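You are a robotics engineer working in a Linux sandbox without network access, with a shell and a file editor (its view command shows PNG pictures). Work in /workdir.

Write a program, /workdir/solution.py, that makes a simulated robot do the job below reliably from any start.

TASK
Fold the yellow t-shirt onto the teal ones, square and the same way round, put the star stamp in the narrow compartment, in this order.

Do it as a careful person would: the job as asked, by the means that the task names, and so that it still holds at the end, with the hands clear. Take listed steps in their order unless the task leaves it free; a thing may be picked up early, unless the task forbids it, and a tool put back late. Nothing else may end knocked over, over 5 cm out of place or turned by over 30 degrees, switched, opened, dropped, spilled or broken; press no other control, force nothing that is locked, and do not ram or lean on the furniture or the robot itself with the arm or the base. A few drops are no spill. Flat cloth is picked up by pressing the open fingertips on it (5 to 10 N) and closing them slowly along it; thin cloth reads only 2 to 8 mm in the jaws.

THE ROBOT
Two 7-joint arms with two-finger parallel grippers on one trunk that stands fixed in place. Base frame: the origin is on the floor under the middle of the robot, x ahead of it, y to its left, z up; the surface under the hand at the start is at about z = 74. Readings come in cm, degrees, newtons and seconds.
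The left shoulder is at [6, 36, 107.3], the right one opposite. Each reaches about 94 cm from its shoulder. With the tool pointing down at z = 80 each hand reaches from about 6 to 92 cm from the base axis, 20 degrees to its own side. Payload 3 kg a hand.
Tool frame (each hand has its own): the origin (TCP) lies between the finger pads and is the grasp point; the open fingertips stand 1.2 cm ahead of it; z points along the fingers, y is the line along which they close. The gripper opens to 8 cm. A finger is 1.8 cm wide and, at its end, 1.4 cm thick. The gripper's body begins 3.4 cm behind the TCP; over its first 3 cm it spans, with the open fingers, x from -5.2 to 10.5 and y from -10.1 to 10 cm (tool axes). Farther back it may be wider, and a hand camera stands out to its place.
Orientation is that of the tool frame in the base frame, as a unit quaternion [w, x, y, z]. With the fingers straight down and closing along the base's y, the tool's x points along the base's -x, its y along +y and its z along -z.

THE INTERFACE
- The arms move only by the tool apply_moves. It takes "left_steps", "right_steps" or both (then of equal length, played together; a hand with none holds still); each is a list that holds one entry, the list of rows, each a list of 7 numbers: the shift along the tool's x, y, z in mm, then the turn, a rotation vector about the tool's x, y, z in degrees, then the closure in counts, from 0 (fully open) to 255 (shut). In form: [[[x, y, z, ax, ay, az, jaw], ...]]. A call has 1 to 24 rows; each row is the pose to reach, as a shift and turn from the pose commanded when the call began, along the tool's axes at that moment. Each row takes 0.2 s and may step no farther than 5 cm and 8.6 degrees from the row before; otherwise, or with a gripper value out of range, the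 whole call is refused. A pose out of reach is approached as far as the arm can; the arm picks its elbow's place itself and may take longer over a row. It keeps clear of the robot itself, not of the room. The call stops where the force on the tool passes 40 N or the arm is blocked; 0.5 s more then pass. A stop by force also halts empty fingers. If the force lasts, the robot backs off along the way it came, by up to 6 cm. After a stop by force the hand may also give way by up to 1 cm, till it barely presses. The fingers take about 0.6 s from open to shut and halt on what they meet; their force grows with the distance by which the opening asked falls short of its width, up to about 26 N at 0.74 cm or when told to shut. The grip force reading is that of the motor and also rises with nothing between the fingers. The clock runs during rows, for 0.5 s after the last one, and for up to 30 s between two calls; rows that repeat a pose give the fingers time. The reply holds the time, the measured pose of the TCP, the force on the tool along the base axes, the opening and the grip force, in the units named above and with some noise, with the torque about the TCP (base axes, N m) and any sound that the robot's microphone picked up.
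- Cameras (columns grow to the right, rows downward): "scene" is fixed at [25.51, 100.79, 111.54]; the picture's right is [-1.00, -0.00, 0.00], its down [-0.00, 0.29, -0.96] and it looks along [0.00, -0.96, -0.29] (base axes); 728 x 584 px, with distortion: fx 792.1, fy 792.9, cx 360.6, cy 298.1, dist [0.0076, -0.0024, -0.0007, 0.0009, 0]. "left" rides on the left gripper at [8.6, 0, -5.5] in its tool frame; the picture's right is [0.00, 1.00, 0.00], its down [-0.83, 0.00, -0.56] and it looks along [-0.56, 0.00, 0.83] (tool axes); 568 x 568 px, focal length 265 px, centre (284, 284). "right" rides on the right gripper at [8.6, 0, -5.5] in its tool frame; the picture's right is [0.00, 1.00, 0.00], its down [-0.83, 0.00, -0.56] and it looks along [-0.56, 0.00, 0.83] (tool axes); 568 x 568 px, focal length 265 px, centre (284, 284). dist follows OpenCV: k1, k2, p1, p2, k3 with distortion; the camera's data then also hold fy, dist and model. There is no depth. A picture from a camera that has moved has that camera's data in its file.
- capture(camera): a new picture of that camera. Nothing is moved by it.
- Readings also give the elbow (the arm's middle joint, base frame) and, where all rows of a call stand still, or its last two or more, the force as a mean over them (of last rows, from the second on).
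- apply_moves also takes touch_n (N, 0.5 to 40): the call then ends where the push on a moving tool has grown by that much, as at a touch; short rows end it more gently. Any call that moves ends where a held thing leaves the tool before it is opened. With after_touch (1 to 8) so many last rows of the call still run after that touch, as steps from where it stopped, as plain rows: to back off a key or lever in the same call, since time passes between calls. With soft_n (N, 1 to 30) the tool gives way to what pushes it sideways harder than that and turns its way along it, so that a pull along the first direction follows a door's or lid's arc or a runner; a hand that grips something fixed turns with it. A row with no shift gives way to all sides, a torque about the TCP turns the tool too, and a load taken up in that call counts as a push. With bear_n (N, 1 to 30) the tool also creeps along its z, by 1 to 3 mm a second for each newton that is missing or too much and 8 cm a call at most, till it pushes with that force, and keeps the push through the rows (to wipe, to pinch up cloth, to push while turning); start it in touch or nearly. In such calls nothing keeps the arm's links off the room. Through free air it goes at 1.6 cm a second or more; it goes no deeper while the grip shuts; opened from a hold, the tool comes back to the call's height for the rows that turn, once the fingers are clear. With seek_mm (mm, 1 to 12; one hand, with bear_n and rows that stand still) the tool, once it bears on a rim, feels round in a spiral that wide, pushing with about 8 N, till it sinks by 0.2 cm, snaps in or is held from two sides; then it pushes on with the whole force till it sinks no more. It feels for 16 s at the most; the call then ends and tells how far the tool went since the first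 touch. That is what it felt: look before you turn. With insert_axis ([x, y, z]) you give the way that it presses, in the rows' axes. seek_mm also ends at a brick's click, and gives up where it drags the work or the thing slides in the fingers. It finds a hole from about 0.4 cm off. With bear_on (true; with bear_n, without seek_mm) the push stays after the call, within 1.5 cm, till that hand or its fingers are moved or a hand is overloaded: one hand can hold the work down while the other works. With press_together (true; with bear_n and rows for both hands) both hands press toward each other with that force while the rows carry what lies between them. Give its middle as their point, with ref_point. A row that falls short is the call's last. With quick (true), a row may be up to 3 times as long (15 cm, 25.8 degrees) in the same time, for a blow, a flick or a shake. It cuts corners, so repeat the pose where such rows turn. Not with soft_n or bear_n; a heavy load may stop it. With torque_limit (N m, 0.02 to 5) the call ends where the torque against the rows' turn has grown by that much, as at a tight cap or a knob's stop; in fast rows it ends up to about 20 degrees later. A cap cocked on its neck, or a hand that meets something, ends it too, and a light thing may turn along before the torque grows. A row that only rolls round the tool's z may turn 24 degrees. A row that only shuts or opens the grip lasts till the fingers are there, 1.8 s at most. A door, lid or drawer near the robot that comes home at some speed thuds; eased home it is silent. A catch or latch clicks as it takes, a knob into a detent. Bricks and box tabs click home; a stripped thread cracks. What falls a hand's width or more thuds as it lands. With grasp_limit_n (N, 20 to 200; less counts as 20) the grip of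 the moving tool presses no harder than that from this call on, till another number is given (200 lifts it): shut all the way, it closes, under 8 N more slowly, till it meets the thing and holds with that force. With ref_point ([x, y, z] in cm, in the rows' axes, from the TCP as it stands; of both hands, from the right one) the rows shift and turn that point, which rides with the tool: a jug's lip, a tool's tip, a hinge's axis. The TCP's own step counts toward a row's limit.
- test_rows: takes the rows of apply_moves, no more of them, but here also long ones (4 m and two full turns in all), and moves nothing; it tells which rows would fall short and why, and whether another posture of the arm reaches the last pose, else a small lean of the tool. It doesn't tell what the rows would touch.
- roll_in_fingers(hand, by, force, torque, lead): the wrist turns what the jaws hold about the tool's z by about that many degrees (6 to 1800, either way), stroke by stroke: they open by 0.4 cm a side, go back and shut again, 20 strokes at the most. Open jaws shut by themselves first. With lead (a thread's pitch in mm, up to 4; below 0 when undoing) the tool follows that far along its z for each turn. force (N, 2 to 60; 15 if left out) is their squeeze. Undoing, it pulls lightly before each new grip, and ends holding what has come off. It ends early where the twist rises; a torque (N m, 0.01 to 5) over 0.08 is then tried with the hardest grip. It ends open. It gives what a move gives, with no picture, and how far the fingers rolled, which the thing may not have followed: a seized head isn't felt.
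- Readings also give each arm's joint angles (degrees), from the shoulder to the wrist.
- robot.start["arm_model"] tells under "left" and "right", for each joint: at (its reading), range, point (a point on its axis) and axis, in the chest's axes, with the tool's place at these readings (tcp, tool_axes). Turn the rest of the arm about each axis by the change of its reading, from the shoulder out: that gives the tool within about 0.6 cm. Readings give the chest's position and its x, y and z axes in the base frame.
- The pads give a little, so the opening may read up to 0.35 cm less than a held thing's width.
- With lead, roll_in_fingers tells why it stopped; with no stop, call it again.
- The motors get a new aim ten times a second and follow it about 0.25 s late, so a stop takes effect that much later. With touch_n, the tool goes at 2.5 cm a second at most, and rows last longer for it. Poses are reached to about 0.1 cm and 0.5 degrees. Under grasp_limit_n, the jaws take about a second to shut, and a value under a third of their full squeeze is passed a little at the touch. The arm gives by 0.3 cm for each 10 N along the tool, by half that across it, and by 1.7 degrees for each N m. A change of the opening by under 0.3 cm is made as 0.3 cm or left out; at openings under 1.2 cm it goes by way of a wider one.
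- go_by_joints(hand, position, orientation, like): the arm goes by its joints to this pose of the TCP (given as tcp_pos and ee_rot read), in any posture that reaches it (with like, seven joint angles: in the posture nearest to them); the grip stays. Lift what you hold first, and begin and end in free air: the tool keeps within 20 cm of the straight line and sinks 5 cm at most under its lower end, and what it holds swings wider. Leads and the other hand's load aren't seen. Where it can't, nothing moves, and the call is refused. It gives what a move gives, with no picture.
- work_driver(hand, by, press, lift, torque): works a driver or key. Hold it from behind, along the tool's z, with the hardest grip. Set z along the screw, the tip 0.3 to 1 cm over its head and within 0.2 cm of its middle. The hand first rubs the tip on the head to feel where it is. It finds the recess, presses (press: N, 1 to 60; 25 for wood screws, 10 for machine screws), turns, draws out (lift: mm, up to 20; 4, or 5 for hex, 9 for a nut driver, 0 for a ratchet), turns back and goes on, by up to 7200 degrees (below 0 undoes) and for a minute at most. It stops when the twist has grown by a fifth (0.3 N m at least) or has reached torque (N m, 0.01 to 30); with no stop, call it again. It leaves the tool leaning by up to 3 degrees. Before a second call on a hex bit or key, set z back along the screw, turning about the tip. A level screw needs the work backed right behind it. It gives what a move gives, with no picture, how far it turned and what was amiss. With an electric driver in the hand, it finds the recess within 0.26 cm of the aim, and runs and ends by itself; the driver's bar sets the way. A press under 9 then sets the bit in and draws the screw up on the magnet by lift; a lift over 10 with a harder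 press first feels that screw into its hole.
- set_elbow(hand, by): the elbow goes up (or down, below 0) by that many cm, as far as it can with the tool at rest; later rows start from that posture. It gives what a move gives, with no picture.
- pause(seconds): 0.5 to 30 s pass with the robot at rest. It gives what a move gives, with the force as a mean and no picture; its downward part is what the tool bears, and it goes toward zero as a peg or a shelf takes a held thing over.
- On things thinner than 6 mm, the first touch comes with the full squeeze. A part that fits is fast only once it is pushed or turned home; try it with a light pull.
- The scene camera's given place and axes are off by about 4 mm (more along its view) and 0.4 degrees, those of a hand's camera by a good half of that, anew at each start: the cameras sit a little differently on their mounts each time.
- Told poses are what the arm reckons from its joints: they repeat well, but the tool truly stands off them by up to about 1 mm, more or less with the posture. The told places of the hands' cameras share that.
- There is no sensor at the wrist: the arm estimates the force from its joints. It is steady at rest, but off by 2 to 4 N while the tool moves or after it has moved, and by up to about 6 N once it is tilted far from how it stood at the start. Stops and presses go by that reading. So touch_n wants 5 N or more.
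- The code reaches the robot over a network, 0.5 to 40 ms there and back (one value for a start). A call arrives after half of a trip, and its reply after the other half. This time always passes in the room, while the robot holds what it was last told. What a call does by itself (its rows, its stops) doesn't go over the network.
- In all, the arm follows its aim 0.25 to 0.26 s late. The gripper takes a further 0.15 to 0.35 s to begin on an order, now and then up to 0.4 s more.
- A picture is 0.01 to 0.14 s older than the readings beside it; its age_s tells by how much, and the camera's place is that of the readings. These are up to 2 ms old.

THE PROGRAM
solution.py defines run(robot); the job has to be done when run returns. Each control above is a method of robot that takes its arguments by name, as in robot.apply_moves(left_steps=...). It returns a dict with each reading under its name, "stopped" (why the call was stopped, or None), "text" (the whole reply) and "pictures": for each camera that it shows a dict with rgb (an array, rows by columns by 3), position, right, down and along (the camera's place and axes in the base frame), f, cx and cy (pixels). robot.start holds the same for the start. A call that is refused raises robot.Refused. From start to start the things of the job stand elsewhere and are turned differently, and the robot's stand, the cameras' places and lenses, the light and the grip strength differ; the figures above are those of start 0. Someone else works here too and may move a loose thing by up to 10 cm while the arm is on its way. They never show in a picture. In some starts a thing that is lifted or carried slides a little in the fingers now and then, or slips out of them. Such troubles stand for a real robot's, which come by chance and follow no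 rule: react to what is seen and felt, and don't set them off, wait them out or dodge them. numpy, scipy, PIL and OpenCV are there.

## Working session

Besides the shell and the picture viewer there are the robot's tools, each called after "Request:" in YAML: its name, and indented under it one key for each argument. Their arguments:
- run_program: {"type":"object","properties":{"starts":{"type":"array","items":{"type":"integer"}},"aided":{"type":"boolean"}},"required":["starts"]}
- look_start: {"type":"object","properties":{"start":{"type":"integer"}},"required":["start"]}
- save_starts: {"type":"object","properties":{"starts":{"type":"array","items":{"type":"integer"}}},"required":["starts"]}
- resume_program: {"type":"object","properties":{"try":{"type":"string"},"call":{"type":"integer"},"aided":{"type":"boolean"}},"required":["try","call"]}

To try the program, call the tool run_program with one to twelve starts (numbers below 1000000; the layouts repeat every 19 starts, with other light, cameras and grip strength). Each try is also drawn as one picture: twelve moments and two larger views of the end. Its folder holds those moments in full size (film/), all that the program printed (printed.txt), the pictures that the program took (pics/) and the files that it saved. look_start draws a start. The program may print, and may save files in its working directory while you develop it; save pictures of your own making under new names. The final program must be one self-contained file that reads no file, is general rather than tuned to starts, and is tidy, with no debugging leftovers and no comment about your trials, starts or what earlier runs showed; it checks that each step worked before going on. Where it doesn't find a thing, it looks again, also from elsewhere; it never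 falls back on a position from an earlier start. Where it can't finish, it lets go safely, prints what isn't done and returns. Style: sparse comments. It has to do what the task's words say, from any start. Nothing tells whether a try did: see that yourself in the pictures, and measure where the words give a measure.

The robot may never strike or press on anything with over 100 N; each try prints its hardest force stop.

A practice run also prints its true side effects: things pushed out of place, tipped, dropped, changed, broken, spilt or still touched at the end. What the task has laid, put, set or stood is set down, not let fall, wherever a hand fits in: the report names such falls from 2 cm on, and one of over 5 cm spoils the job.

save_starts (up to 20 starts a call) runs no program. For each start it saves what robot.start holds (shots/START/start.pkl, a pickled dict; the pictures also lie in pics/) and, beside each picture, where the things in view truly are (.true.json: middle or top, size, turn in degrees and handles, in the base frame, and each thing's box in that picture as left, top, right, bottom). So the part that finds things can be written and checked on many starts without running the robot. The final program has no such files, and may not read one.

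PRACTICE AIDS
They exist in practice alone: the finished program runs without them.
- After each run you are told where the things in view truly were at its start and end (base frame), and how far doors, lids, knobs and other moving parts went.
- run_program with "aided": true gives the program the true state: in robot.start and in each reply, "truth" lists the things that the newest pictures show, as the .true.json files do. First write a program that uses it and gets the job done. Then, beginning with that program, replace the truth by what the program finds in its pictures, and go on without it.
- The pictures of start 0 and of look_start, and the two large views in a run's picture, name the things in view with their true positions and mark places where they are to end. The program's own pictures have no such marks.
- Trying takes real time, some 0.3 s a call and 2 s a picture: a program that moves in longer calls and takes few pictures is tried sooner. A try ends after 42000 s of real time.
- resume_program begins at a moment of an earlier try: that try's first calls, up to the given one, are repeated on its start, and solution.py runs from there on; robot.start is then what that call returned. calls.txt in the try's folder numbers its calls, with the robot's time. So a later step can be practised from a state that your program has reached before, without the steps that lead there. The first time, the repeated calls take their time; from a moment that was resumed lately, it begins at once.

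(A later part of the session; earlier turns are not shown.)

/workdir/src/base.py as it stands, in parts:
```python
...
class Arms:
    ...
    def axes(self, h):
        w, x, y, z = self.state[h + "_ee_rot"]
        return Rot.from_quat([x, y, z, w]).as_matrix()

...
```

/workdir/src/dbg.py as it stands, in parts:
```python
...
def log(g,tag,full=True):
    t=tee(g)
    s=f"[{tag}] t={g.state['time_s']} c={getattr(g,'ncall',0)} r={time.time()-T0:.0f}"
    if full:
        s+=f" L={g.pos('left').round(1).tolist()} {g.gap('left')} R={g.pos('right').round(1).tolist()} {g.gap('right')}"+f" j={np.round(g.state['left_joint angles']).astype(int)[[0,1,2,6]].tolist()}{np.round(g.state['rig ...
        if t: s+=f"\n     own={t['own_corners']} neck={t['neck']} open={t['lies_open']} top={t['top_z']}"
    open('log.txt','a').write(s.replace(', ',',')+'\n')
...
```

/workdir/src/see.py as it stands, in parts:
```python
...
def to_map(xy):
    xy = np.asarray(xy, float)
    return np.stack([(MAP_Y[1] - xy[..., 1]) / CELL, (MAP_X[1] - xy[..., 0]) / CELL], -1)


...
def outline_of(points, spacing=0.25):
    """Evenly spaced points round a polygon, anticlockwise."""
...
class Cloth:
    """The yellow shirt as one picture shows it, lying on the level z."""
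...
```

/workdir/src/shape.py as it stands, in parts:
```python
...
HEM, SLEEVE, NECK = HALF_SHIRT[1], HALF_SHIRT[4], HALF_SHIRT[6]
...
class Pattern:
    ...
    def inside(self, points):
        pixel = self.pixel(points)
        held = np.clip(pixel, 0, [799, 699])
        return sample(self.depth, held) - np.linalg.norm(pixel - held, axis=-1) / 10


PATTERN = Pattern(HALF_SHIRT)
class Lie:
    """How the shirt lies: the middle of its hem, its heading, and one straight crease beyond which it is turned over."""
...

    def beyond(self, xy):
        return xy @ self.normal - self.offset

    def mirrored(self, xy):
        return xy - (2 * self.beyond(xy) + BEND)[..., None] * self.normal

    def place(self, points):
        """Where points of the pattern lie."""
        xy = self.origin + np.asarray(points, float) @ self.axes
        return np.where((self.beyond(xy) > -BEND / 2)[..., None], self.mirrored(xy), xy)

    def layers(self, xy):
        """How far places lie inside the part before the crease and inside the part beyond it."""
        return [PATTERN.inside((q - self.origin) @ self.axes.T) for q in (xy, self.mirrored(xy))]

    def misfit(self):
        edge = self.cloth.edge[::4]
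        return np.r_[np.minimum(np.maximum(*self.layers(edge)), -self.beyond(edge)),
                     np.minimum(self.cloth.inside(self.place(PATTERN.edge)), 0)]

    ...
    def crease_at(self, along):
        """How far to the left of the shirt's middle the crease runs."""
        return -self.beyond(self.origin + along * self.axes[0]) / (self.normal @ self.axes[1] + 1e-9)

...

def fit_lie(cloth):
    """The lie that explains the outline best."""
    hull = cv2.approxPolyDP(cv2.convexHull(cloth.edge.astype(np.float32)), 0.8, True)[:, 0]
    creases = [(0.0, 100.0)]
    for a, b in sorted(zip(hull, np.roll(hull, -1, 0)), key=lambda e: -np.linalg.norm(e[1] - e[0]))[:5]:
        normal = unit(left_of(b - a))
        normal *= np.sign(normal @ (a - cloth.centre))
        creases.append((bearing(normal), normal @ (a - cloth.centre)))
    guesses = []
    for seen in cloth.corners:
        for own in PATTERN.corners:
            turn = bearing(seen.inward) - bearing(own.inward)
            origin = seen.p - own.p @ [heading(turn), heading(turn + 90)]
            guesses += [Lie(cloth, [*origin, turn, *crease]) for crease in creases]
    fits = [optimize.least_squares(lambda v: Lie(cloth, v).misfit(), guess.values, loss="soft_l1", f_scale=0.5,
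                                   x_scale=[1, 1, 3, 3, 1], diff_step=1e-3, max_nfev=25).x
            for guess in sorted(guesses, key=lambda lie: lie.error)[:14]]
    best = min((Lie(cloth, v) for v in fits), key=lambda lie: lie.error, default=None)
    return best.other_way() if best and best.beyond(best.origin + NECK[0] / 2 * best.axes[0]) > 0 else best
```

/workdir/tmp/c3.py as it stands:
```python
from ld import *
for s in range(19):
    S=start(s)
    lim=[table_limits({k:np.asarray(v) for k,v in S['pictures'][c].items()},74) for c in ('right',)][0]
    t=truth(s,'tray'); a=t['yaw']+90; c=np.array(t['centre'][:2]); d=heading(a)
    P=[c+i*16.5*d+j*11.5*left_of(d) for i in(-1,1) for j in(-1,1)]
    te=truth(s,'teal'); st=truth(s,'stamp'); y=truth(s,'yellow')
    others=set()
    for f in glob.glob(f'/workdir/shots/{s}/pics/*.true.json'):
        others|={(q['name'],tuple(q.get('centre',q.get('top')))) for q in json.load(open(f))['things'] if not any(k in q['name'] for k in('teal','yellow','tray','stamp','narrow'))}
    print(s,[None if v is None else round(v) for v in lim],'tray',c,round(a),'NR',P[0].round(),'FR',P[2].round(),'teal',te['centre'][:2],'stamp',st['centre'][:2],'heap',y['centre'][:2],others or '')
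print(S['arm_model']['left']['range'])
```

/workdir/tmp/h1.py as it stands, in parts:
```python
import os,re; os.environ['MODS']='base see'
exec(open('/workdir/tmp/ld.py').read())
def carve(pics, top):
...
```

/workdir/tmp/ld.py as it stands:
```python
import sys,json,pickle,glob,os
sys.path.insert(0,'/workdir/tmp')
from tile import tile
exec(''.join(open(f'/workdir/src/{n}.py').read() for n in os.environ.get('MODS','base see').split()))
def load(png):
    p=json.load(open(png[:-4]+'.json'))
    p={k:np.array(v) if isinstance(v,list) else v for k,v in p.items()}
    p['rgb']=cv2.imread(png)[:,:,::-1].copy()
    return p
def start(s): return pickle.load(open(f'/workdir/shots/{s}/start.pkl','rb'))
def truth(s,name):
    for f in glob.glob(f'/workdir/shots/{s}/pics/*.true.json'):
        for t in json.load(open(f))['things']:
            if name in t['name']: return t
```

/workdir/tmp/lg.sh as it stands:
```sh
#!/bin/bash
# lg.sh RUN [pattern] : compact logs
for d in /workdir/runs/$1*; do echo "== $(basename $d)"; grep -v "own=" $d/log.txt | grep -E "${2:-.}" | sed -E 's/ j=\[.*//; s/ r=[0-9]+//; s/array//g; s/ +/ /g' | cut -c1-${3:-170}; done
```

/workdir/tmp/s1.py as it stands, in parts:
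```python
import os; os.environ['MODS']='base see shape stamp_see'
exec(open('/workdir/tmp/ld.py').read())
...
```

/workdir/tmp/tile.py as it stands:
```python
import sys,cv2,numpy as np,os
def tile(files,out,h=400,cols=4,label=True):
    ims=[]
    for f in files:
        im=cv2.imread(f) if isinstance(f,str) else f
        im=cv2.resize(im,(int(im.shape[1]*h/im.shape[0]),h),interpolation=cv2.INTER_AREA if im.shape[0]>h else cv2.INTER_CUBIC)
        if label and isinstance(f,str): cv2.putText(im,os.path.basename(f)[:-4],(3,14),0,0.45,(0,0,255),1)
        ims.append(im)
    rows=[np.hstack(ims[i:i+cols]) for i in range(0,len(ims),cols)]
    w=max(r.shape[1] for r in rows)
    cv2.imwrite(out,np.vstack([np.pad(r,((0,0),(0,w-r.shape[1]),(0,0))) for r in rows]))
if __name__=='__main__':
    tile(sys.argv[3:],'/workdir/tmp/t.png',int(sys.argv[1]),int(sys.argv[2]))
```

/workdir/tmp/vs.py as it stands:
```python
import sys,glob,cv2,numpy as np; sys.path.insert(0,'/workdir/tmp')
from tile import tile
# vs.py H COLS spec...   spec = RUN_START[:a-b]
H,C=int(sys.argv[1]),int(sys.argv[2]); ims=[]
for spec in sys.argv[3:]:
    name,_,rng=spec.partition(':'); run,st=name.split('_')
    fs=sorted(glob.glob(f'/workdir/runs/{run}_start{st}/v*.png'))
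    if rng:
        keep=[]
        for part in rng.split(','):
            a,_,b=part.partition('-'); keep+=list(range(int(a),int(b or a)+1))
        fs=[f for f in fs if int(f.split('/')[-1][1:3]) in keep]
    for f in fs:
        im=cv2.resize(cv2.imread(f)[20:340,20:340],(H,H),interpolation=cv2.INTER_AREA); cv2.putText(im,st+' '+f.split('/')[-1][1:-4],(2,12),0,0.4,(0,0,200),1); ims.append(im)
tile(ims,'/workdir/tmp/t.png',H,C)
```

```bash
cd /workdir && for s in 39 40 47 50; do grep -v own= runs/028_start$s/log.txt | grep -B3 -A1 "STOP stopped" | sed -E 's/ r=[0-9]+//' | cut -c1-200; echo; done; echo; tmp/lg.sh 028 'touch' 60 | awk '{print $3}' | sort | uniq -c | sort -k2 | awk '{printf "%s:%s ",$2,$1}'
```

```text
   (hover mismatch 0.0)
[touch left z=75.52 f=1.5] t=187.3 c=73
[touch right z=75.24 f=4.4] t=189.5 c=74
[STOP stopped in row 9 (right hand): the force on the tool passed its limit at 49 N (the readings are from after the] t=191.7 c=75
[pinched] t=191.7 c=75 L=[65.8,-6.3,75.5] 0.35 R=[36.3,-42.0,75.2] 0.32 j=[28,58,10,-88][-9,19,9,-98]

[== spread] t=65.5 c=28
[fit err=2.20 v=[32.0,-47.1,93.3,-184.5,12.3] area=507 over=16.4] t=72.4 c=31 L=[59.9,46.1,95.9] 7.98 R=[58.3,-28.9,120.8] 8.0 j=[13,9,-24,-14][10,2,-3,7]
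[touch right z=75.22 f=0.5] t=82.1 c=36
[STOP stopped in row 4 (right hand): the force on the tool passed its limit at 47 N (the readings are from after the] t=83.7 c=37
[pinched] t=83.7 c=37 L=[59.9,46.0,96.0] 7.98 R=[37.8,-5.0,75.2] 3.0 j=[13,9,-24,-14][37,25,5,101]
--
[== spread] t=244.8 c=96
[fit err=1.26 v=[20.9,-27.0,-30.2,-166.2,12.0] area=964 over=20.3] t=252.4 c=99 L=[60.2,45.9,96.1] 8.0 R=[58.2,-28.8,120.8] 8.0 j=[4,9,-14,-12][2,3,6,8]
[touch right z=75.54 f=1.8] t=260.5 c=102
[STOP stopped in row 10 (right hand): the force on the tool passed its limit at 48 N (the readings are from after th] t=265.3 c=103
[pinched] t=265.3 c=103 L=[60.2,45.8,96.1] 8.0 R=[28.8,-16.4,75.4] 0.21 j=[4,9,-14,-12][38,16,0,101]
--
[upright right [76.3,48.9,-105.2,89.9,42.6,113.1,-25.5] -> [12.4,2.5,-5.5,93.1,1.7,97.3,6.5]] t=319.0 c=119
[fit err=1.91 v=[36.5,-6.6,-95.9,-173.0,11.5] area=643 over=17.1] t=319.0 c=120 L=[60.0,45.9,96.1] 8.0 R=[58.1,-29.0,120.8] 8.0 j=[-9,8,-1,-10][12,2,-6,6]
[touch right z=75.38 f=1.0] t=328.2 c=123
[STOP stopped in row 6 (right hand): the force on the tool passed its limit at 59 N (the readings are from after the] t=330.7 c=124
[pinched] t=330.7 c=124 L=[60.0,45.9,96.1] 8.0 R=[35.6,-4.3,75.2] 1.53 j=[-9,8,-1,-10][36,25,7,-48]

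[== spread] t=66.4 c=28
[fit err=2.30 v=[34.3,-31.2,-269.7,178.1,15.7] area=379 over=15.3] t=74.0 c=31 L=[60.1,46.0,95.9] 7.95 R=[59.0,-12.2,121.6] 7.99 j=[-4,9,-7,-12][31,8,-9,22]
[touch right z=75.21 f=1.0] t=84.9 c=36
[STOP stopped in row 6 (right hand): the force on the tool passed its limit at 40 N (the readings are from after the] t=87.2 c=37
[pinched] t=87.2 c=37 L=[60.1,46.0,95.9] 7.95 R=[44.6,11.1,75.2] 1.29 j=[-4,9,-7,-12][58,41,-7,96]
--
   (hover mismatch 0.0)
[touch left z=75.25 f=0.4] t=138.8 c=56
[touch right z=75.47 f=0.7] t=140.8 c=57
[STOP stopped in row 5 (left hand): the force on the tool passed its limit at 40 N (the readings are from after the ] t=142.4 c=58
[pinched] t=142.4 c=58 L=[42.8,11.5,75.2] 2.54 R=[71.6,-23.5,75.5] 2.15 j=[28,25,4,-10][23,49,-13,-128]

[== spread] t=62.9 c=28
[fit err=2.13 v=[31.2,-30.3,90.6,-184.4,14.0] area=465 over=15.7] t=69.5 c=31 L=[60.0,45.9,96.0] 7.98 R=[58.5,-12.4,120.6] 8.01 j=[-8,8,-2,-11][30,12,-9,22]
[touch right z=75.25 f=0.7] t=81.2 c=36
[STOP stopped in row 4 (right hand): the force on the tool passed its limit at 40 N (the readings are from after the] t=82.8 c=37
[pinched] t=82.8 c=37 L=[60.0,45.9,96.0] 7.98 R=[38.6,11.2,75.2] 2.97 j=[-8,8,-2,-11][46,37,8,-58]
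--
   (hover mismatch 0.1)
[touch left z=75.66 f=2.2] t=335.0 c=137
[touch right z=75.50 f=2.1] t=336.9 c=138
[STOP stopped in row 10 (right hand): the force on the tool passed its limit at 48 N (the readings are from after th] t=339.4 c=139
[pinched] t=339.4 c=139 L=[38.0,0.0,75.7] 0.56 R=[38.9,-21.1,75.5] 0.28 j=[33,28,11,-23][23,19,0,-66]


:8 z=75.20:1 z=75.21:2 z=75.22:1 z=75.23:2 z=75.24:2 z=75.25:2 z=75.26:1 z=75.36:1 z=75.37:1 z=75.38:1 z=75.39:2 z=75.40:1 z=75.41:1 z=75.42:1 z=75.43:1 z=75.44:2 z=75.45:2 z=75.46:3 z=75.47:6 z=75.48:9 z=75.49:7 z=75.50:13 z=75.51:8 z=75.52:6 z=75.53:6 z=75.54:6 z=75.55:3 z=75.56:2 z=75.57:3 z=75.58:1 z=75.59:3 z=75.60:1 z=75.61:1 z=75.62:5 z=75.63:2 z=75.64:3 z=75.65:2 z=75.66:4 z=75.67:4 z=75.68:2 z=75.70:2 z=75.72:3 z=75.75:1 z=75.77:1 z=75.82:1 z=75.83:3 z=75.84:1 z=75.85:1 z=75.86:2 z=75.94:1 z=75.95:1 z=76.11:1 
```

```bash
cd /workdir && grep -v own= runs/028_start42/log.txt | sed -n '/== fold_half/,/== spread/p' | sed -E 's/ r=[0-9]+//' | cut -c1-330 | head -48; python3 tmp/c3.py | head -22
```

```text
[== fold_half] t=224.4 c=92
[box [ 59.5 -18.3] -7.8 [42.4 17.6] ends -21.5 22.5 bulge 1.3 dent 1.5] t=230.0 c=95 L=[60.1,46.0,95.9] 8.01 R=[61.6,-20.2,111.9] 8.01 j=[-19,9,8,-9][14,10,1,15]
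   (hover mismatch 0.0)
[touch left z=75.59 f=2.7] t=238.2 c=99
[pinched] t=240.8 c=100 L=[41.1,-15.9,75.6] 0.25 R=[61.6,-20.2,111.9] 8.01 j=[29,47,28,-20][14,10,1,15]
[== fold_half] t=245.8 c=102
[box [ 56.6 -20.6] 4.3 [42.9 17.7] ends -21.7 22.4 bulge 0.9 dent 1.4] t=252.2 c=107 L=[60.2,45.9,95.8] 7.78 R=[58.6,-20.6,119.8] 8.01 j=[-14,9,3,-10][14,6,1,15]
   (hover mismatch 0.0)
[touch left z=75.59 f=2.0] t=260.1 c=111
[pinched] t=262.6 c=112 L=[38.0,-22.3,75.5] 0.31 R=[58.6,-20.6,119.8] 8.01 j=[38,51,25,-6][14,6,1,15]
[== fold_half] t=267.2 c=114
[box [ 55.9 -23.2] 16.7 [42.6 17.9] ends -21.7 22.1 bulge 0.8 dent 1.3] t=272.9 c=117 L=[59.9,46.0,96.1] 8.01 R=[61.1,-20.7,111.4] 8.01 j=[-9,8,-2,-11][14,12,1,14]
[left [ 72.2 -10.9  75.4] yaw -73 tilt [  3. -11.]] t=272.9 c=117
[right [ 77.3 -24.2  75.4] yaw 107 tilt [-2. -1.]] t=272.9 c=117
   (hover mismatch 0.1)
[touch left z=75.85 f=1.6] t=280.6 c=121
[touch right z=75.61 f=3.1] t=282.8 c=122
[pinched] t=285.3 c=123 L=[70.5,-11.6,75.8] 0.36 R=[75.6,-24.7,75.6] 0.31 j=[25,70,18,-35][1,55,10,-91]
[SHORT ['left','right'] [array([ 54.,-17., 90.]),array([ 58.,-30., 90.])] left hand out of reach,approached as far as the arm can: row 3 (row 3: the arm would meet the other arm; short by 2.2 cm and 2.0 degrees)] t=287.2 c=124
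[STOP the left arm fell short] t=287.2 c=124
[TROUBLE Trouble the left arm fell short] t=287.2 c=124 L=[69.5,-11.8,79.6] 0.36 R=[73.4,-25.4,82.0] 0.31 j=[30,69,14,-31][-3,43,13,-90]
[== fold_half] t=293.6 c=128
[box [ 55.8 -23.2] 15.6 [41.9 18.1] ends -21.3 21.7 bulge 0.8 dent 0.9] t=301.1 c=131 L=[60.0,46.0,96.2] 7.95 R=[61.0,-23.2,111.3] 8.01 j=[-9,8,-1,-10][1,12,12,13]
[left [ 72.3 -11.1  75.4] yaw -74 tilt [  4. -13.]] t=301.1 c=131
[right [ 76.7 -24.9  75.4] yaw 106 tilt [-2. -1.]] t=301.1 c=131
   (hover mismatch 0.1)
[touch left z=75.83 f=2.2] t=308.9 c=135
[touch right z=75.64 f=2.1] t=310.9 c=136
[pinched] t=313.4 c=137 L=[70.6,-11.7,75.8] 0.36 R=[74.8,-25.4,75.6] 0.42 j=[24,70,18,-38][-6,54,18,-86]
[arc] t=316.0 c=138 L=[53.7,-16.5,89.1] 0.36 R=[57.6,-30.3,89.6] 0.42 j=[33,41,19,-18][-21,12,26,-93]
[SHORT ['left','right'] [array([ 37.,-21., 77.]),array([ 40.,-35., 77.])] left hand out of reach,approached as far as the arm can: row 2 (row 2: the arm would meet the other arm; short by 2.0 cm and 0.0 degrees)] t=316.9 c=139
[STOP the left arm fell short] t=316.9 c=139
[TROUBLE Trouble the left arm fell short] t=316.9 c=139 L=[50.5,-17.4,89.1] 0.36 R=[52.4,-31.7,89.4] 0.42 j=[35,39,18,-16][-23,4,28,-98]
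[upright right [-20.7,-3.6,37.8,151.7,4.8,31.1,-46.9] -> [9.1,-3.0,7.4,151.8,1.2,31.1,-44.3]] t=334.9 c=146
[== fold_half] t=334.9 c=146
[box [ 58.6 -21. ] -14.1 [22.9 14.5] ends -13.2 12.2 bulge 2.9 dent 5.8] t=337.4 c=148 L=[60.2,46.0,95.9] 7.98 R=[61.0,-23.3,111.4] 8.01 j=[-3,9,-8,-12][7,12,5,12]
[TROUBLE Spoilt the shirt is not folded square] t=337.4 c=148 L=[60.2,46.0,95.9] 7.98 R=[61.0,-23.3,111.4] 8.01 j=[-3,9,-8,-12][7,12,5,12]
[== spread] t=341.3 c=152
0 [30, -69] tray [49.9 21.1] 0 NR [33. 10.] FR [66. 10.] teal [52.9, 21.0] stamp [35.4, 46.5] heap [67.3, -50.1] 
1 [None, -65] tray [52.1 22.9] -16 NR [33. 16.] FR [65.  7.] teal [55.0, 21.9] stamp [40.8, 49.8] heap [71.3, -41.3] 
2 [None, -75] tray [47.6 13.8] -19 NR [28.  8.] FR [59. -2.] teal [50.5, 12.6] stamp [33.5, 40.4] heap [59.5, -49.4] 
3 [None, -69] tray [44.5 24.1] -1 NR [28. 13.] FR [61. 12.] teal [47.6, 23.9] stamp [32.0, 45.9] heap [63.2, -49.6] 
4 [35, -70] tray [56.4 19.1] 18 NR [44.  3.] FR [76. 13.] teal [59.3, 19.9] stamp [42.0, 45.1] heap [74.8, -48.6] 
5 [None, -69] tray [46.7 22.4] 18 NR [35.  6.] FR [66. 17.] teal [49.7, 23.2] stamp [34.2, 44.0] heap [59.7, -41.5] 
6 [35, -79] tray [55.7 13.4] 3 NR [40.  1.] FR [73.  3.] teal [58.8, 13.4] stamp [43.2, 34.9] heap [76.5, -55.8] 
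7 [30, -79] tray [48.8 18.4] -1 NR [32.  7.] FR [65.  7.] teal [51.9, 18.1] stamp [36.7, 34.8] heap [61.3, -54.9] 
8 [30, -75] tray [51.9 16.1] -7 NR [34.  7.] FR [67.  3.] teal [54.9, 15.6] stamp [37.1, 40.2] heap [73.7, -53.7] 
9 [39, -65] tray [59.3 30. ] -5 NR [42. 20.] FR [75. 17.] teal [62.3, 29.6] stamp [49.4, 49.5] heap [70.1, -44.8] 
10 [40, -64] tray [60.2 29.1] -4 NR [43. 19.] FR [76. 16.] teal [63.2, 28.7] stamp [46.4, 48.9] heap [71.7, -38.8] 
11 [None, -80] tray [45.6 15.1] -8 NR [28.  6.] FR [60.  1.] teal [48.6, 14.5] stamp [36.2, 35.3] heap [61.3, -60.6] 
12 [35, -64] tray [57.2 26.6] -5 NR [40. 17.] FR [73. 14.] teal [60.2, 26.1] stamp [42.0, 47.0] heap [65.5, -46.6] 
13 [None, -70] tray [54.5 20.8] -4 NR [37. 10.] FR [70.  8.] teal [57.5, 20.4] stamp [43.5, 47.0] heap [72.5, -49.8] 
14 [None, -64] tray [55.  28.7] -9 NR [37. 20.] FR [69. 15.] teal [58.0, 28.1] stamp [44.0, 51.3] heap [66.4, -48.1] 
15 [None, -69] tray [51.2 21.8] 14 NR [38.  7.] FR [70. 15.] teal [54.3, 22.3] stamp [36.8, 44.3] heap [72.7, -46.4] 
16 [39, -70] tray [60.1 18.6] 6 NR [45.  5.] FR [78.  9.] teal [63.2, 18.7] stamp [47.4, 41.6] heap [80.6, -44.7] 
17 [None, -75] tray [45.2 20.8] 11 NR [31.  6.] FR [64. 13.] teal [48.2, 21.2] stamp [35.8, 41.0] heap [63.6, -55.7] 
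18 [None, -64] tray [46. 31.] -4 NR [29. 21.] FR [62. 18.] teal [49.1, 30.6] stamp [31.0, 47.5] heap [65.0, -44.1] 
[[-164.0, 164.0], [-99.0, 99.0], [-164.0, 164.0], [6.0, 174.0], [-164.0, 164.0], [-33.0, 179.0], [-209.0, 119.0]]
```

```bash
cd /workdir && ls runs/028_start{39,43,50,54,42}/v*.png | sed 's/runs.028_start//' | tr '\n' ' '; python3 tmp/vs.py 300 5 028_39:6-7,10-14 028_43:7-8 028_50:6-7 028_54:8-12 028_42:5-7
```

```text
39/v01_heap.png 39/v02_heap.png 39/v03_heap.png 39/v04_pair.png 39/v05_pair.png 39/v06_side.png 39/v07_bad.png 39/v08_pair.png 39/v09_pair.png 39/v10_side.png 39/v11_side.png 39/v12_box.png 39/v13_box.png 39/v14_box.png 39/v15_heap.png 42/v01_heap.png 42/v02_pair.png 42/v03_pair.png 42/v04_pair.png 42/v05_side.png 42/v06_side.png 42/v07_box.png 42/v08_box.png 42/v09_box.png 42/v10_box.png 42/v11_box.png 42/v12_heap.png 42/v13_heap.png 42/v14_pair.png 42/v15_pair.png 43/v01_heap.png 43/v02_heap.png 43/v03_heap.png 43/v04_heap.png 43/v05_pair.png 43/v06_pair.png 43/v07_side.png 43/v08_bad.png 43/v09_pair.png 43/v10_pair.png 43/v11_heap.png 50/v01_heap.png 50/v02_heap.png 50/v03_heap.png 50/v04_heap.png 50/v05_pair.png 50/v06_pair.png 50/v07_side.png 50/v08_bad.png 50/v09_pair.png 50/v10_pair.png 50/v11_pair.png 50/v12_pair.png 50/v13_pair.png 50/v14_side.png 54/v01_heap.png 54/v02_heap.png 54/v03_pair.png 54/v04_pair.png 54/v05_heap.png 54/v06_pair.png 54/v07_pair.png 54/v08_side.png 54/v09_side.png 54/v10_box.png 54/v11_box.png 54/v12_box.png 54/v13_box.png 54/v14_box.png 54/v15_box.png 54/v16_box.png 54/v17_box.png 54/v18_box.png 54/v19_box.png 54/v20_box.png 54/v21_box.png 54/v22_box.png 54/v23_box.png 54/v24_box.png 54/v25_box.png 
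```

View /workdir/tmp/t.png

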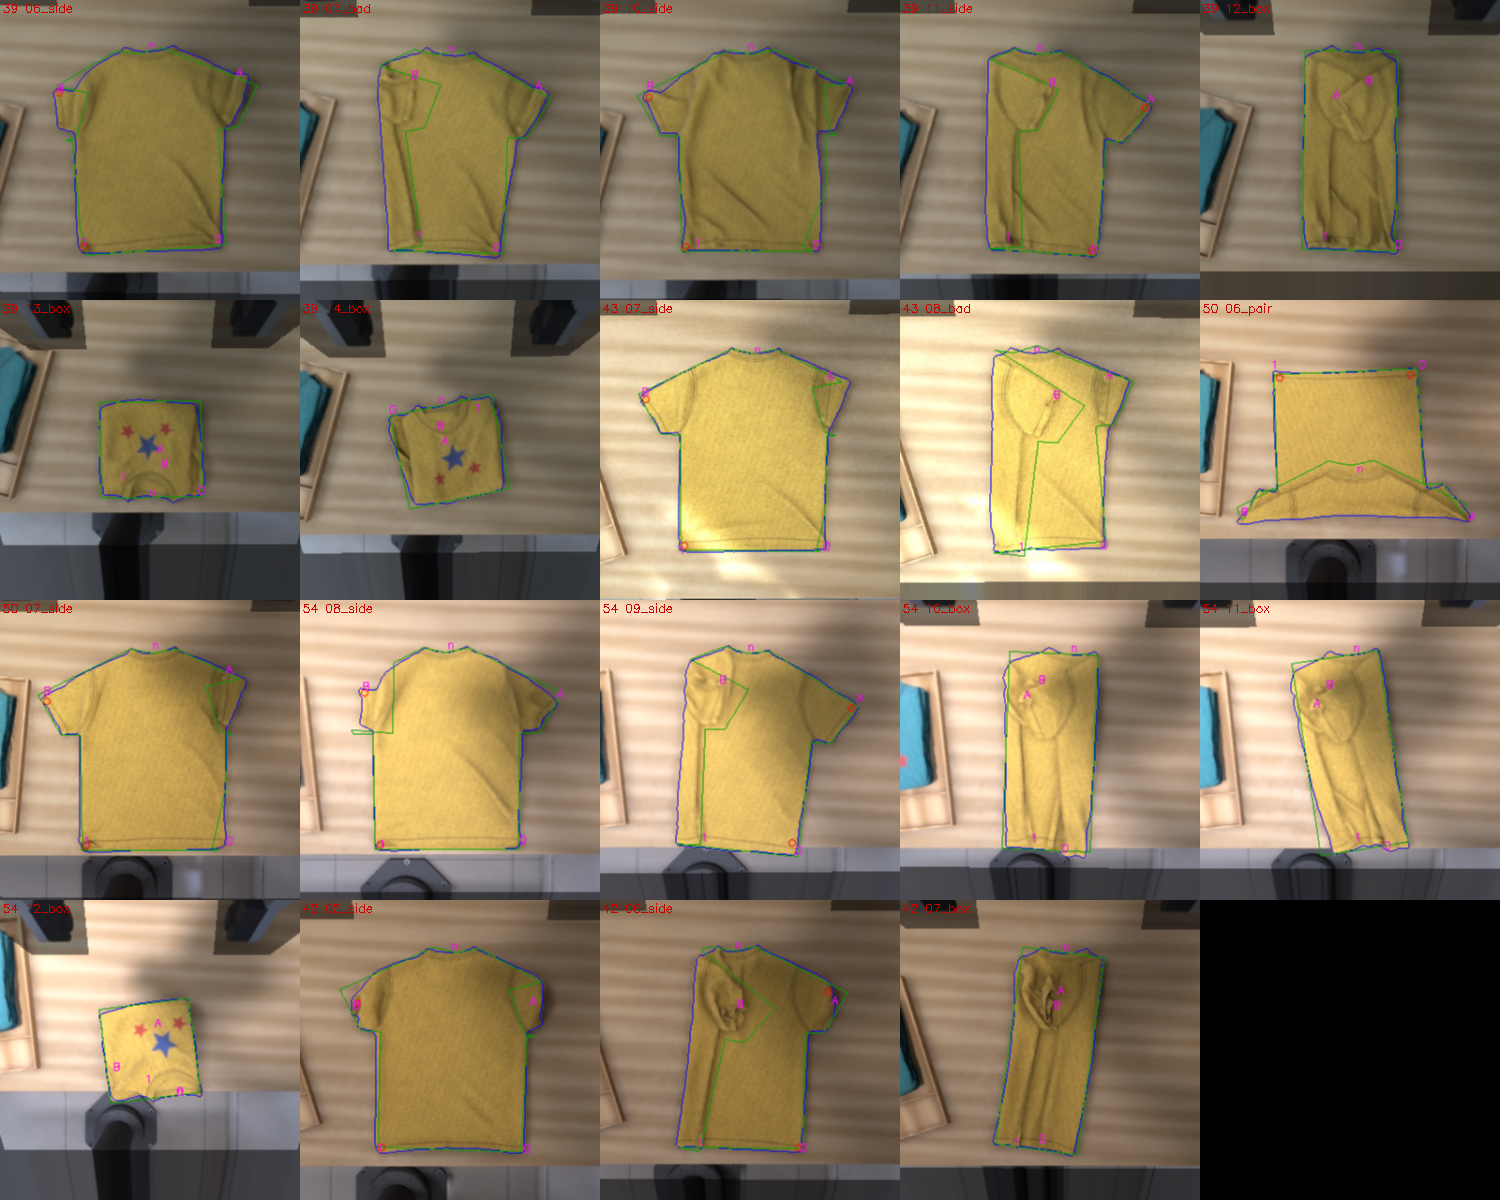

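```bash
cd /workdir && sed -n '/== fold_right/,/== fold_half/p' runs/028_start39/log.txt | tail -14 | sed -E 's/ r=[0-9]+//' | cut -c1-200; ls runs/*/v*side.pkl runs/*/v*bad.pkl | sed 's/runs.//; s/_start/_/; s/.pkl//' | tr '\n' ' '
```

```text
[over] t=368.3 c=147 L=[68.2,-13.1,76.3] 0.28 R=[36.4,-5.9,76.4] 0.32 j=[38,71,0,39][24,23,15,67]
     own=[[33.8,-25.4,74.2],[36.5,-6.6,74.6],[69.5,-13.0,76.3],[66.0,-37.6,74.9]] neck=[76.8,-13.9,74.2] open=0.76 top=77.2
[== fold_right] t=371.5 c=148
[fit err=0.18 v=[34.2,-11.5,-4.0,89.4,13.6] area=1139 over=6.9] t=378.4 c=151 L=[60.2,45.8,96.0] 7.98 R=[59.7,-15.3,116.7] 8.01 j=[1,9,-12,-12][0,12,22,22]
     own=[[33.8,-25.4,74.2],[36.3,-7.2,74.7],[69.4,-16.5,75.5],[66.0,-37.5,74.9]] neck=[76.9,-14.1,74.2] open=0.76 top=77.2
[left crease off [-1.1  1.4]] t=378.4 c=151
   (hover mismatch 0.1)
[touch right z=75.53 f=1.5] t=387.6 c=155
[touch left z=75.49 f=0.7] t=389.4 c=156
[pinched] t=392.0 c=157 L=[34.2,-24.2,75.4] 0.28 R=[64.9,-35.6,75.5] 0.21 j=[55,48,10,72][-10,38,10,10]
     own=[[34.2,-24.3,74.1],[36.2,-7.3,74.7],[69.3,-16.6,75.5],[66.1,-35.7,74.8]] neck=[76.9,-14.2,74.2] open=0.74 top=77.1
[over] t=395.7 c=159 L=[34.2,-21.5,76.3] 0.28 R=[65.0,-10.8,76.3] 0.21 j=[44,43,18,64][12,44,12,33]
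     own=[[34.2,-22.0,75.1],[36.2,-7.3,74.7],[69.1,-16.3,75.7],[66.3,-10.9,75.7]] neck=[76.8,-14.2,74.2] open=0.56 top=77.1
[== fold_half] t=398.8 c=160
011_11/v05_side 011_11/v06_side 011_16/v04_side 011_16/v05_side 011_3/v04_side 011_3/v05_side 011_6/v04_side 011_6/v05_side 011_9/v04_side 028_39/v06_side 028_39/v07_bad 028_39/v10_side 028_39/v11_side 028_42/v05_side 028_42/v06_side 028_43/v07_side 028_43/v08_bad 028_47/v09_side 028_50/v07_side 028_50/v08_bad 028_50/v14_side 028_54/v08_side 028_54/v09_side 028_55/v04_side 028_55/v05_side 
```

```bash
cd /workdir && cat > tmp/h2.py <<'E'
import glob,re,numpy as np
for d in sorted(glob.glob('runs/028_start*')):
    L=open(d+'/log.txt').read().split('\n')
    for i,l in enumerate(L):
        if l.startswith('[laid'):
            k=next(j for j in range(i,0,-1) if L[j].startswith('[pinched') or L[j].startswith('[took'))
            if L[k].startswith('[took'): continue
            g=lambda l,h: np.array(eval(re.search(h+r'=(\[.*?\])',l)[1]))
            own=lambda l: np.array(eval(re.search(r'own=(\[\[.*?\]\])',l)[1]))
            n=next((j for j in range(i,len(L)) if L[j].startswith('[fit')),None)
            if n is None: continue
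            o0,o1,o2=own(L[k+1]),own(L[i+1]),own(L[n+1])
            f=lambda o:f'{np.linalg.norm(o[0]-o[1]):.1f}/{np.linalg.norm(o[2]-o[3]):.1f}'
            print(d[-2:],f"grip {np.linalg.norm(g(L[k],'L')-g(L[k],'R')):.1f} laid {np.linalg.norm(g(l,'L')-g(l,'R')):.1f}  hem/sleeves at pinch {f(o0)} laid {f(o1)} after {f(o2)}", re.findall(r'\] (0\.\d+)',l)[:2])
E
python3 tmp/h2.py
```

```text
39 grip 46.3 laid 47.2  hem/sleeves at pinch 29.3/48.9 laid 30.9/49.8 after 30.9/48.9 ['0.35', '0.28']
39 grip 28.6 laid 28.3  hem/sleeves at pinch 30.1/49.1 laid 29.5/38.5 after 28.6/38.5 ['0.35', '0.38']
39 grip 21.2 laid 28.2  hem/sleeves at pinch 16.9/26.6 laid 24.9/28.7 after 18.9/28.3 ['0.24', '0.24']
39 grip 21.7 laid 28.3  hem/sleeves at pinch 19.5/28.4 laid 26.4/42.5 after 25.3/42.9 ['0.24', '0.28']
40 grip 43.5 laid 47.3  hem/sleeves at pinch 31.5/45.6 laid 30.7/49.5 after 30.8/48.3 ['0.25', '0.36']
40 grip 28.4 laid 28.4  hem/sleeves at pinch 30.2/48.2 laid 30.1/44.8 after 30.4/44.8 ['0.21', '0.25']
40 grip 46.3 laid 47.3  hem/sleeves at pinch 23.5/47.9 laid 29.5/48.9 after 29.5/49.0 ['0.25', '0.31']
42 grip 45.2 laid 47.0  hem/sleeves at pinch 31.2/48.0 laid 31.7/49.8 after 31.6/48.9 ['0.34', '0.36']
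42 grip 28.8 laid 28.5  hem/sleeves at pinch 31.8/48.7 laid 31.4/41.6 after 30.4/41.6 ['0.31', '0.36']
42 grip 27.9 laid 28.2  hem/sleeves at pinch 30.8/41.6 laid 31.2/37.8 after 31.2/37.9 ['0.28', '0.28']
42 grip 44.4 laid 47.2  hem/sleeves at pinch 28.0/47.0 laid 30.2/49.5 after 30.4/49.3 ['0.39', '0.34']
43 grip 46.2 laid 47.0  hem/sleeves at pinch 30.6/48.7 laid 29.8/49.5 after 29.8/49.0 ['0.29', '0.48']
43 grip 27.7 laid 28.6  hem/sleeves at pinch 29.0/49.1 laid 29.9/39.9 after 30.8/39.9 ['0.26', '0.23']
43 grip 20.5 laid 28.8  hem/sleeves at pinch 19.1/12.4 laid 25.6/24.2 after 17.1/24.0 ['0.31', '0.36']
43 grip 20.8 laid 27.8  hem/sleeves at pinch 18.5/24.0 laid 22.9/22.1 after 22.6/22.2 ['0.29', '0.29']
47 grip 45.4 laid 46.9  hem/sleeves at pinch 29.5/47.8 laid 31.2/49.0 after 31.2/48.4 ['0.23', '0.33']
47 grip 28.3 laid 28.2  hem/sleeves at pinch 31.3/48.4 laid 31.1/37.9 after 30.7/37.9 ['0.36', '0.36']
50 grip 44.4 laid 47.0  hem/sleeves at pinch 29.2/46.8 laid 31.4/49.4 after 31.4/48.9 ['0.35', '0.24']
50 grip 28.0 laid 28.6  hem/sleeves at pinch 31.4/48.8 laid 31.4/39.3 after 30.3/39.3 ['0.24', '0.42']
50 grip 21.1 laid 28.1  hem/sleeves at pinch 17.6/13.1 laid 24.4/22.7 after 16.1/22.8 ['0.32', '0.28']
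50 grip 17.9 laid 28.3  hem/sleeves at pinch 15.6/22.8 laid 25.1/30.1 after 18.5/30.5 ['0.24', '0.28']
50 grip 44.9 laid 46.8  hem/sleeves at pinch 19.3/30.2 laid 23.2/48.8 after 24.0/49.2 ['0.28', '0.32']
50 grip 46.1 laid 47.1  hem/sleeves at pinch 24.1/49.0 laid 30.0/50.0 after 30.0/49.5 ['0.38', '0.49']
50 grip 27.5 laid 28.1  hem/sleeves at pinch 30.0/49.5 laid 30.3/44.4 after 30.3/44.4 ['0.32', '0.32']
54 grip 43.6 laid 47.2  hem/sleeves at pinch 30.4/46.5 laid 30.8/50.0 after 31.2/48.0 ['0.37', '0.43']
54 grip 27.9 laid 28.4  hem/sleeves at pinch 30.9/47.3 laid 31.9/39.4 after 30.5/39.4 ['0.34', '0.34']
54 grip 42.0 laid 47.0  hem/sleeves at pinch 30.4/47.2 laid 31.6/52.3 after 31.8/47.4 ['0.47', '0.34']
54 grip 28.6 laid 28.0  hem/sleeves at pinch 31.5/48.0 laid 31.0/41.5 after 30.0/41.5 ['0.28', '0.34']
55 grip 46.4 laid 46.9  hem/sleeves at pinch 27.7/49.0 laid 31.8/49.6 after 31.8/49.0 ['0.45', '0.41']
55 grip 28.9 laid 28.3  hem/sleeves at pinch 31.9/49.1 laid 31.4/48.1 after 30.9/48.1 ['0.3', '0.48']
```

```bash
cd /workdir && python3 - <<'E'
import re
s=open('src/shape.py').read()
s=s.replace('''    def misfit(self):
        edge = self.cloth.edge[::4]
''','''    def own(self, xy):
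        return (xy - self.origin) @ self.axes.T

    def misfit(self):
        edge = self.cloth.edge[::4]
''').replace('''        return [PATTERN.inside((q - self.origin) @ self.axes.T) for q in (xy, self.mirrored(xy))]''','''        return [PATTERN.inside(self.own(q)) for q in (xy, self.mirrored(xy))]''')
# move own() before layers for readability
s=s.replace('''    def own(self, xy):
        return (xy - self.origin) @ self.axes.T

''','').replace('''    def beyond(self, xy):''','''    def own(self, xy):
        return (xy - self.origin) @ self.axes.T

    def beyond(self, xy):''')
s=s.replace('''

def fit_lie(cloth):''','''
    def refined(self, weights=1.0):
        fit = optimize.least_squares(lambda v: Lie(self.cloth, v).misfit() * weights, self.values, loss="soft_l1", f_scale=0.5,
                                     x_scale=[1, 1, 3, 3, 1], diff_step=1e-3, max_nfev=25)
        return Lie(self.cloth, fit.x)

    def by_body(self):
        """This lie fitted anew without the sleeves, which often lie short."""
        lie = Lie(self.cloth, [*self.values[:3], 0, 100]) if self.is_flat else self
        for _ in range(2):
            own = np.vstack([lie.own(self.cloth.edge[::4]), PATTERN.edge])
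            lie = lie.refined(np.abs(own[:, 1]) < np.where(own[:, 0] > 20, HEM[1] - 1.5, np.inf))
        return lie


def fit_lie(cloth):''')
s=s.replace('''    fits = [optimize.least_squares(lambda v: Lie(cloth, v).misfit(), guess.values, loss="soft_l1", f_scale=0.5,
                                   x_scale=[1, 1, 3, 3, 1], diff_step=1e-3, max_nfev=25).x
            for guess in sorted(guesses, key=lambda lie: lie.error)[:14]]
    best = min((Lie(cloth, v) for v in fits), key=lambda lie: lie.error, default=None)
''','''    fits = [guess.refined() for guess in sorted(guesses, key=lambda lie: lie.error)[:14]]
    best = min(fits, key=lambda lie: lie.error, default=None)
''')
open('src/shape.py','w').write(s)
E
cat > tmp/h3.py <<'E'
import os,re; os.environ['MODS']='base see shape'
exec(open('/workdir/tmp/ld.py').read())
ims=[]
for f in sorted(glob.glob('runs/*/v*side.pkl')+glob.glob('runs/*/v*bad.pkl')):
    pic,t=pickle.load(open(f,'rb'))
    c=Cloth(pic,74.4); a=fit_lie(c); b=a.by_body()
    own=np.array(t['own_corners'])[:,:2]; neck=b.own(np.array(t['neck'][:2]))
    s=f"{f[5:-4]:26s} err {a.error:.2f}>{b.error:.2f} turn {a.values[2]:5.1f}>{b.values[2]:5.1f} neck {a.own(np.array(t['neck'][:2])).round(1)}>{neck.round(1)} h0 {b.own(own[0]).round(1)}"
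    if not a.is_flat: s+=f" crease {a.crease_at(0):.1f} {a.crease_at(43):.1f} > {b.crease_at(0):.1f} {b.crease_at(43):.1f}"
    else: s+=f" h1 {b.own(own[1]).round(1)} tips {[b.own(c.edge[np.argmax(c.edge@(sd*b.axes[1]+0.3*b.axes[0]))]).round(1).tolist() for sd in (1,-1)]}"
    print(re.sub(' +',' ',s))
    im=c.rgb[:,:,::-1].copy(); cv2.polylines(im,[to_map(b.place(outline_of(PATTERN.polygon))).round().astype(np.int32)],True,(0,160,0),1)
    cc=to_map(c.centre); im=cv2.getRectSubPix(im,(280,280),(float(cc[0]),float(cc[1]))); cv2.putText(im,f[5:-4].replace('_start','_'),(2,12),0,0.4,(0,0,200),1); ims.append(im)
tile(ims,'tmp/t.png',220,7)
E
python3 tmp/h3.py
```

```text
011_start11/v05_side err 0.87>1.41 turn -3.9> -1.5 neck [41.3 1.9]>[41.4 0.4] h0 [ -0.3 -13.8] h1 [-1.4 15.4] tips [[33.6, 18.3], [33.4, -18.1]]
011_start11/v06_side err 0.66>0.70 turn 0.7> -0.2 neck [41.5 -0.6]>[41.4 0. ] h0 [ -0.3 -13.8] crease 10.0 5.4 > 10.0 6.0
011_start16/v04_side err 0.55>1.18 turn -2.9> -1.4 neck [43. 1.7]>[43. 0.7] h0 [ 0.9 -14. ] h1 [ 0.6 16.3] tips [[34.4, 21.8], [37.3, -19.3]]
011_start16/v05_side err 0.65>1.03 turn 1.5> -5.5 neck [42.3 -3.7]>[42.7 0.7] h0 [ 1. -13.8] crease 9.3 6.4 > 8.7 10.7
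011_start3/v04_side err 0.26>0.30 turn 0.0> -0.0 neck [42.6 0.3]>[42.6 0.3] h0 [ 0.7 -15. ] h1 [ 0.4 15.7] tips [[33.5, 23.9], [33.0, -24.9]]
011_start3/v05_side err 0.22>0.24 turn -0.6> -0.9 neck [42.4 0.3]>[42.5 0.4] h0 [ 0.6 -14.6] crease 10.0 9.3 > 9.9 9.4
011_start6/v04_side err 0.47>0.96 turn 0.5> -0.7 neck [42.5 -0.2]>[42.6 0.3] h0 [ 1.3 -15.1] h1 [ 0.3 14.3] tips [[34.4, 20.2], [33.5, -24.4]]
011_start6/v05_side err 0.24>0.28 turn -4.3> -4.9 neck [42.3 0. ]>[42.4 0.3] h0 [ 1. -14.9] crease 10.0 11.3 > 9.8 11.6
011_start9/v04_side err 0.31>0.97 turn 0.8> 0.8 neck [42.8 0.5]>[42.9 0.4] h0 [ 1.5 -15. ] h1 [ 1.1 15.5] tips [[33.0, 24.5], [36.0, -20.3]]
028_start39/v06_side err 0.73>1.17 turn 4.3> 0.7 neck [43. -2.]>[43.1 -0.1] h0 [ 1.5 -13.9] h1 [ 1.1 14.7] tips [[34.1, 20.2], [37.0, -21.3]]
028_start39/v07_bad err 0.47>0.75 turn -1.4> -5.9 neck [42.6 -2.4]>[42.7 0.2] h0 [ 1.5 -13.6] crease 9.2 13.1 > 8.4 16.0
028_start39/v10_side err 0.65>0.88 turn 0.3> 0.5 neck [43. 1.]>[43. 0.3] h0 [ 0.5 -13.2] h1 [ 1. 12.1] tips [[33.4, 22.7], [34.5, -21.9]]
028_start39/v11_side err 0.18>0.19 turn -4.0> -3.5 neck [42.8 0.4]>[42.8 0.1] h0 [ 0.5 -13.8] crease 8.4 10.9 > 8.5 10.7
028_start42/v05_side err 0.57>1.01 turn -1.9> -0.4 neck [42.5 1.3]>[42.6 0.4] h0 [ -0.4 -15.5] h1 [-0.5 15.7] tips [[31.7, 21.3], [35.4, -19.3]]
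028_start42/v06_side err 0.46>0.65 turn -0.4> -3.2 neck [42.5 -0.6]>[42.6 1.1] h0 [ 0.2 -15. ] crease 11.5 7.0 > 11.0 8.9
028_start43/v07_side err 0.32>0.94 turn -0.3> -0.1 neck [42.1 -0. ]>[42.1 -0.3] h0 [ 0.2 -15. ] h1 [-0.6 15.8] tips [[32.7, 23.9], [36.2, -20.8]]
028_start43/v08_bad err 0.55>0.92 turn 5.9> 0.2 neck [41.5 -4. ]>[42. -0.5] h0 [ 0.2 -14.7] crease 9.3 4.7 > 8.8 8.2
028_start47/v09_side err 0.76>1.27 turn 1.6> -0.1 neck [43.2 -0.9]>[43.1 0.5] h0 [ 1.2 -15.9] h1 [ 1.6 14.8] tips [[36.0, 18.7], [34.6, -21.9]]
028_start50/v07_side err 0.37>1.04 turn 0.3> 0.6 neck [42.9 0.2]>[42.9 -0.3] h0 [ 1.2 -15.4] h1 [ 1.3 14.9] tips [[32.6, 23.5], [35.9, -20.2]]
028_start50/v08_bad err 0.61>0.95 turn 5.2> -0.4 neck [42.1 -4.5]>[42.5 -0.9] h0 [ 1. -15.2] crease 9.8 5.5 > 9.1 9.1
028_start50/v14_side err 0.50>0.76 turn 1.0> 0.4 neck [43. 0.1]>[42.9 0.5] h0 [ 1.5 -16.2] h1 [ 0.5 14.1] tips [[34.2, 21.3], [32.9, -24.1]]
028_start54/v08_side err 0.53>1.11 turn 0.3> 0.4 neck [42.7 -0.4]>[42.8 -0.3] h0 [ 1.1 -15.3] h1 [ 0.7 14.7] tips [[34.0, 18.7], [31.5, -23.5]]
028_start54/v09_side err 0.23>0.24 turn -6.1> -6.1 neck [42.6 0.2]>[42.7 -0. ] h0 [ 0.5 -14.8] crease 10.9 12.6 > 10.8 12.4
028_start55/v04_side err 0.29>0.38 turn -0.9> -1.1 neck [42.1 -0.1]>[42.6 -0. ] h0 [ 0.7 -15.7] h1 [ 0.5 15.2] tips [[33.1, 24.5], [33.3, -24.9]]
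028_start55/v05_side err 0.23>0.26 turn -1.8> -2.5 neck [42.3 -0.3]>[42.4 0.1] h0 [ 0.9 -15.1] crease 10.5 8.6 > 10.4 9.0
```

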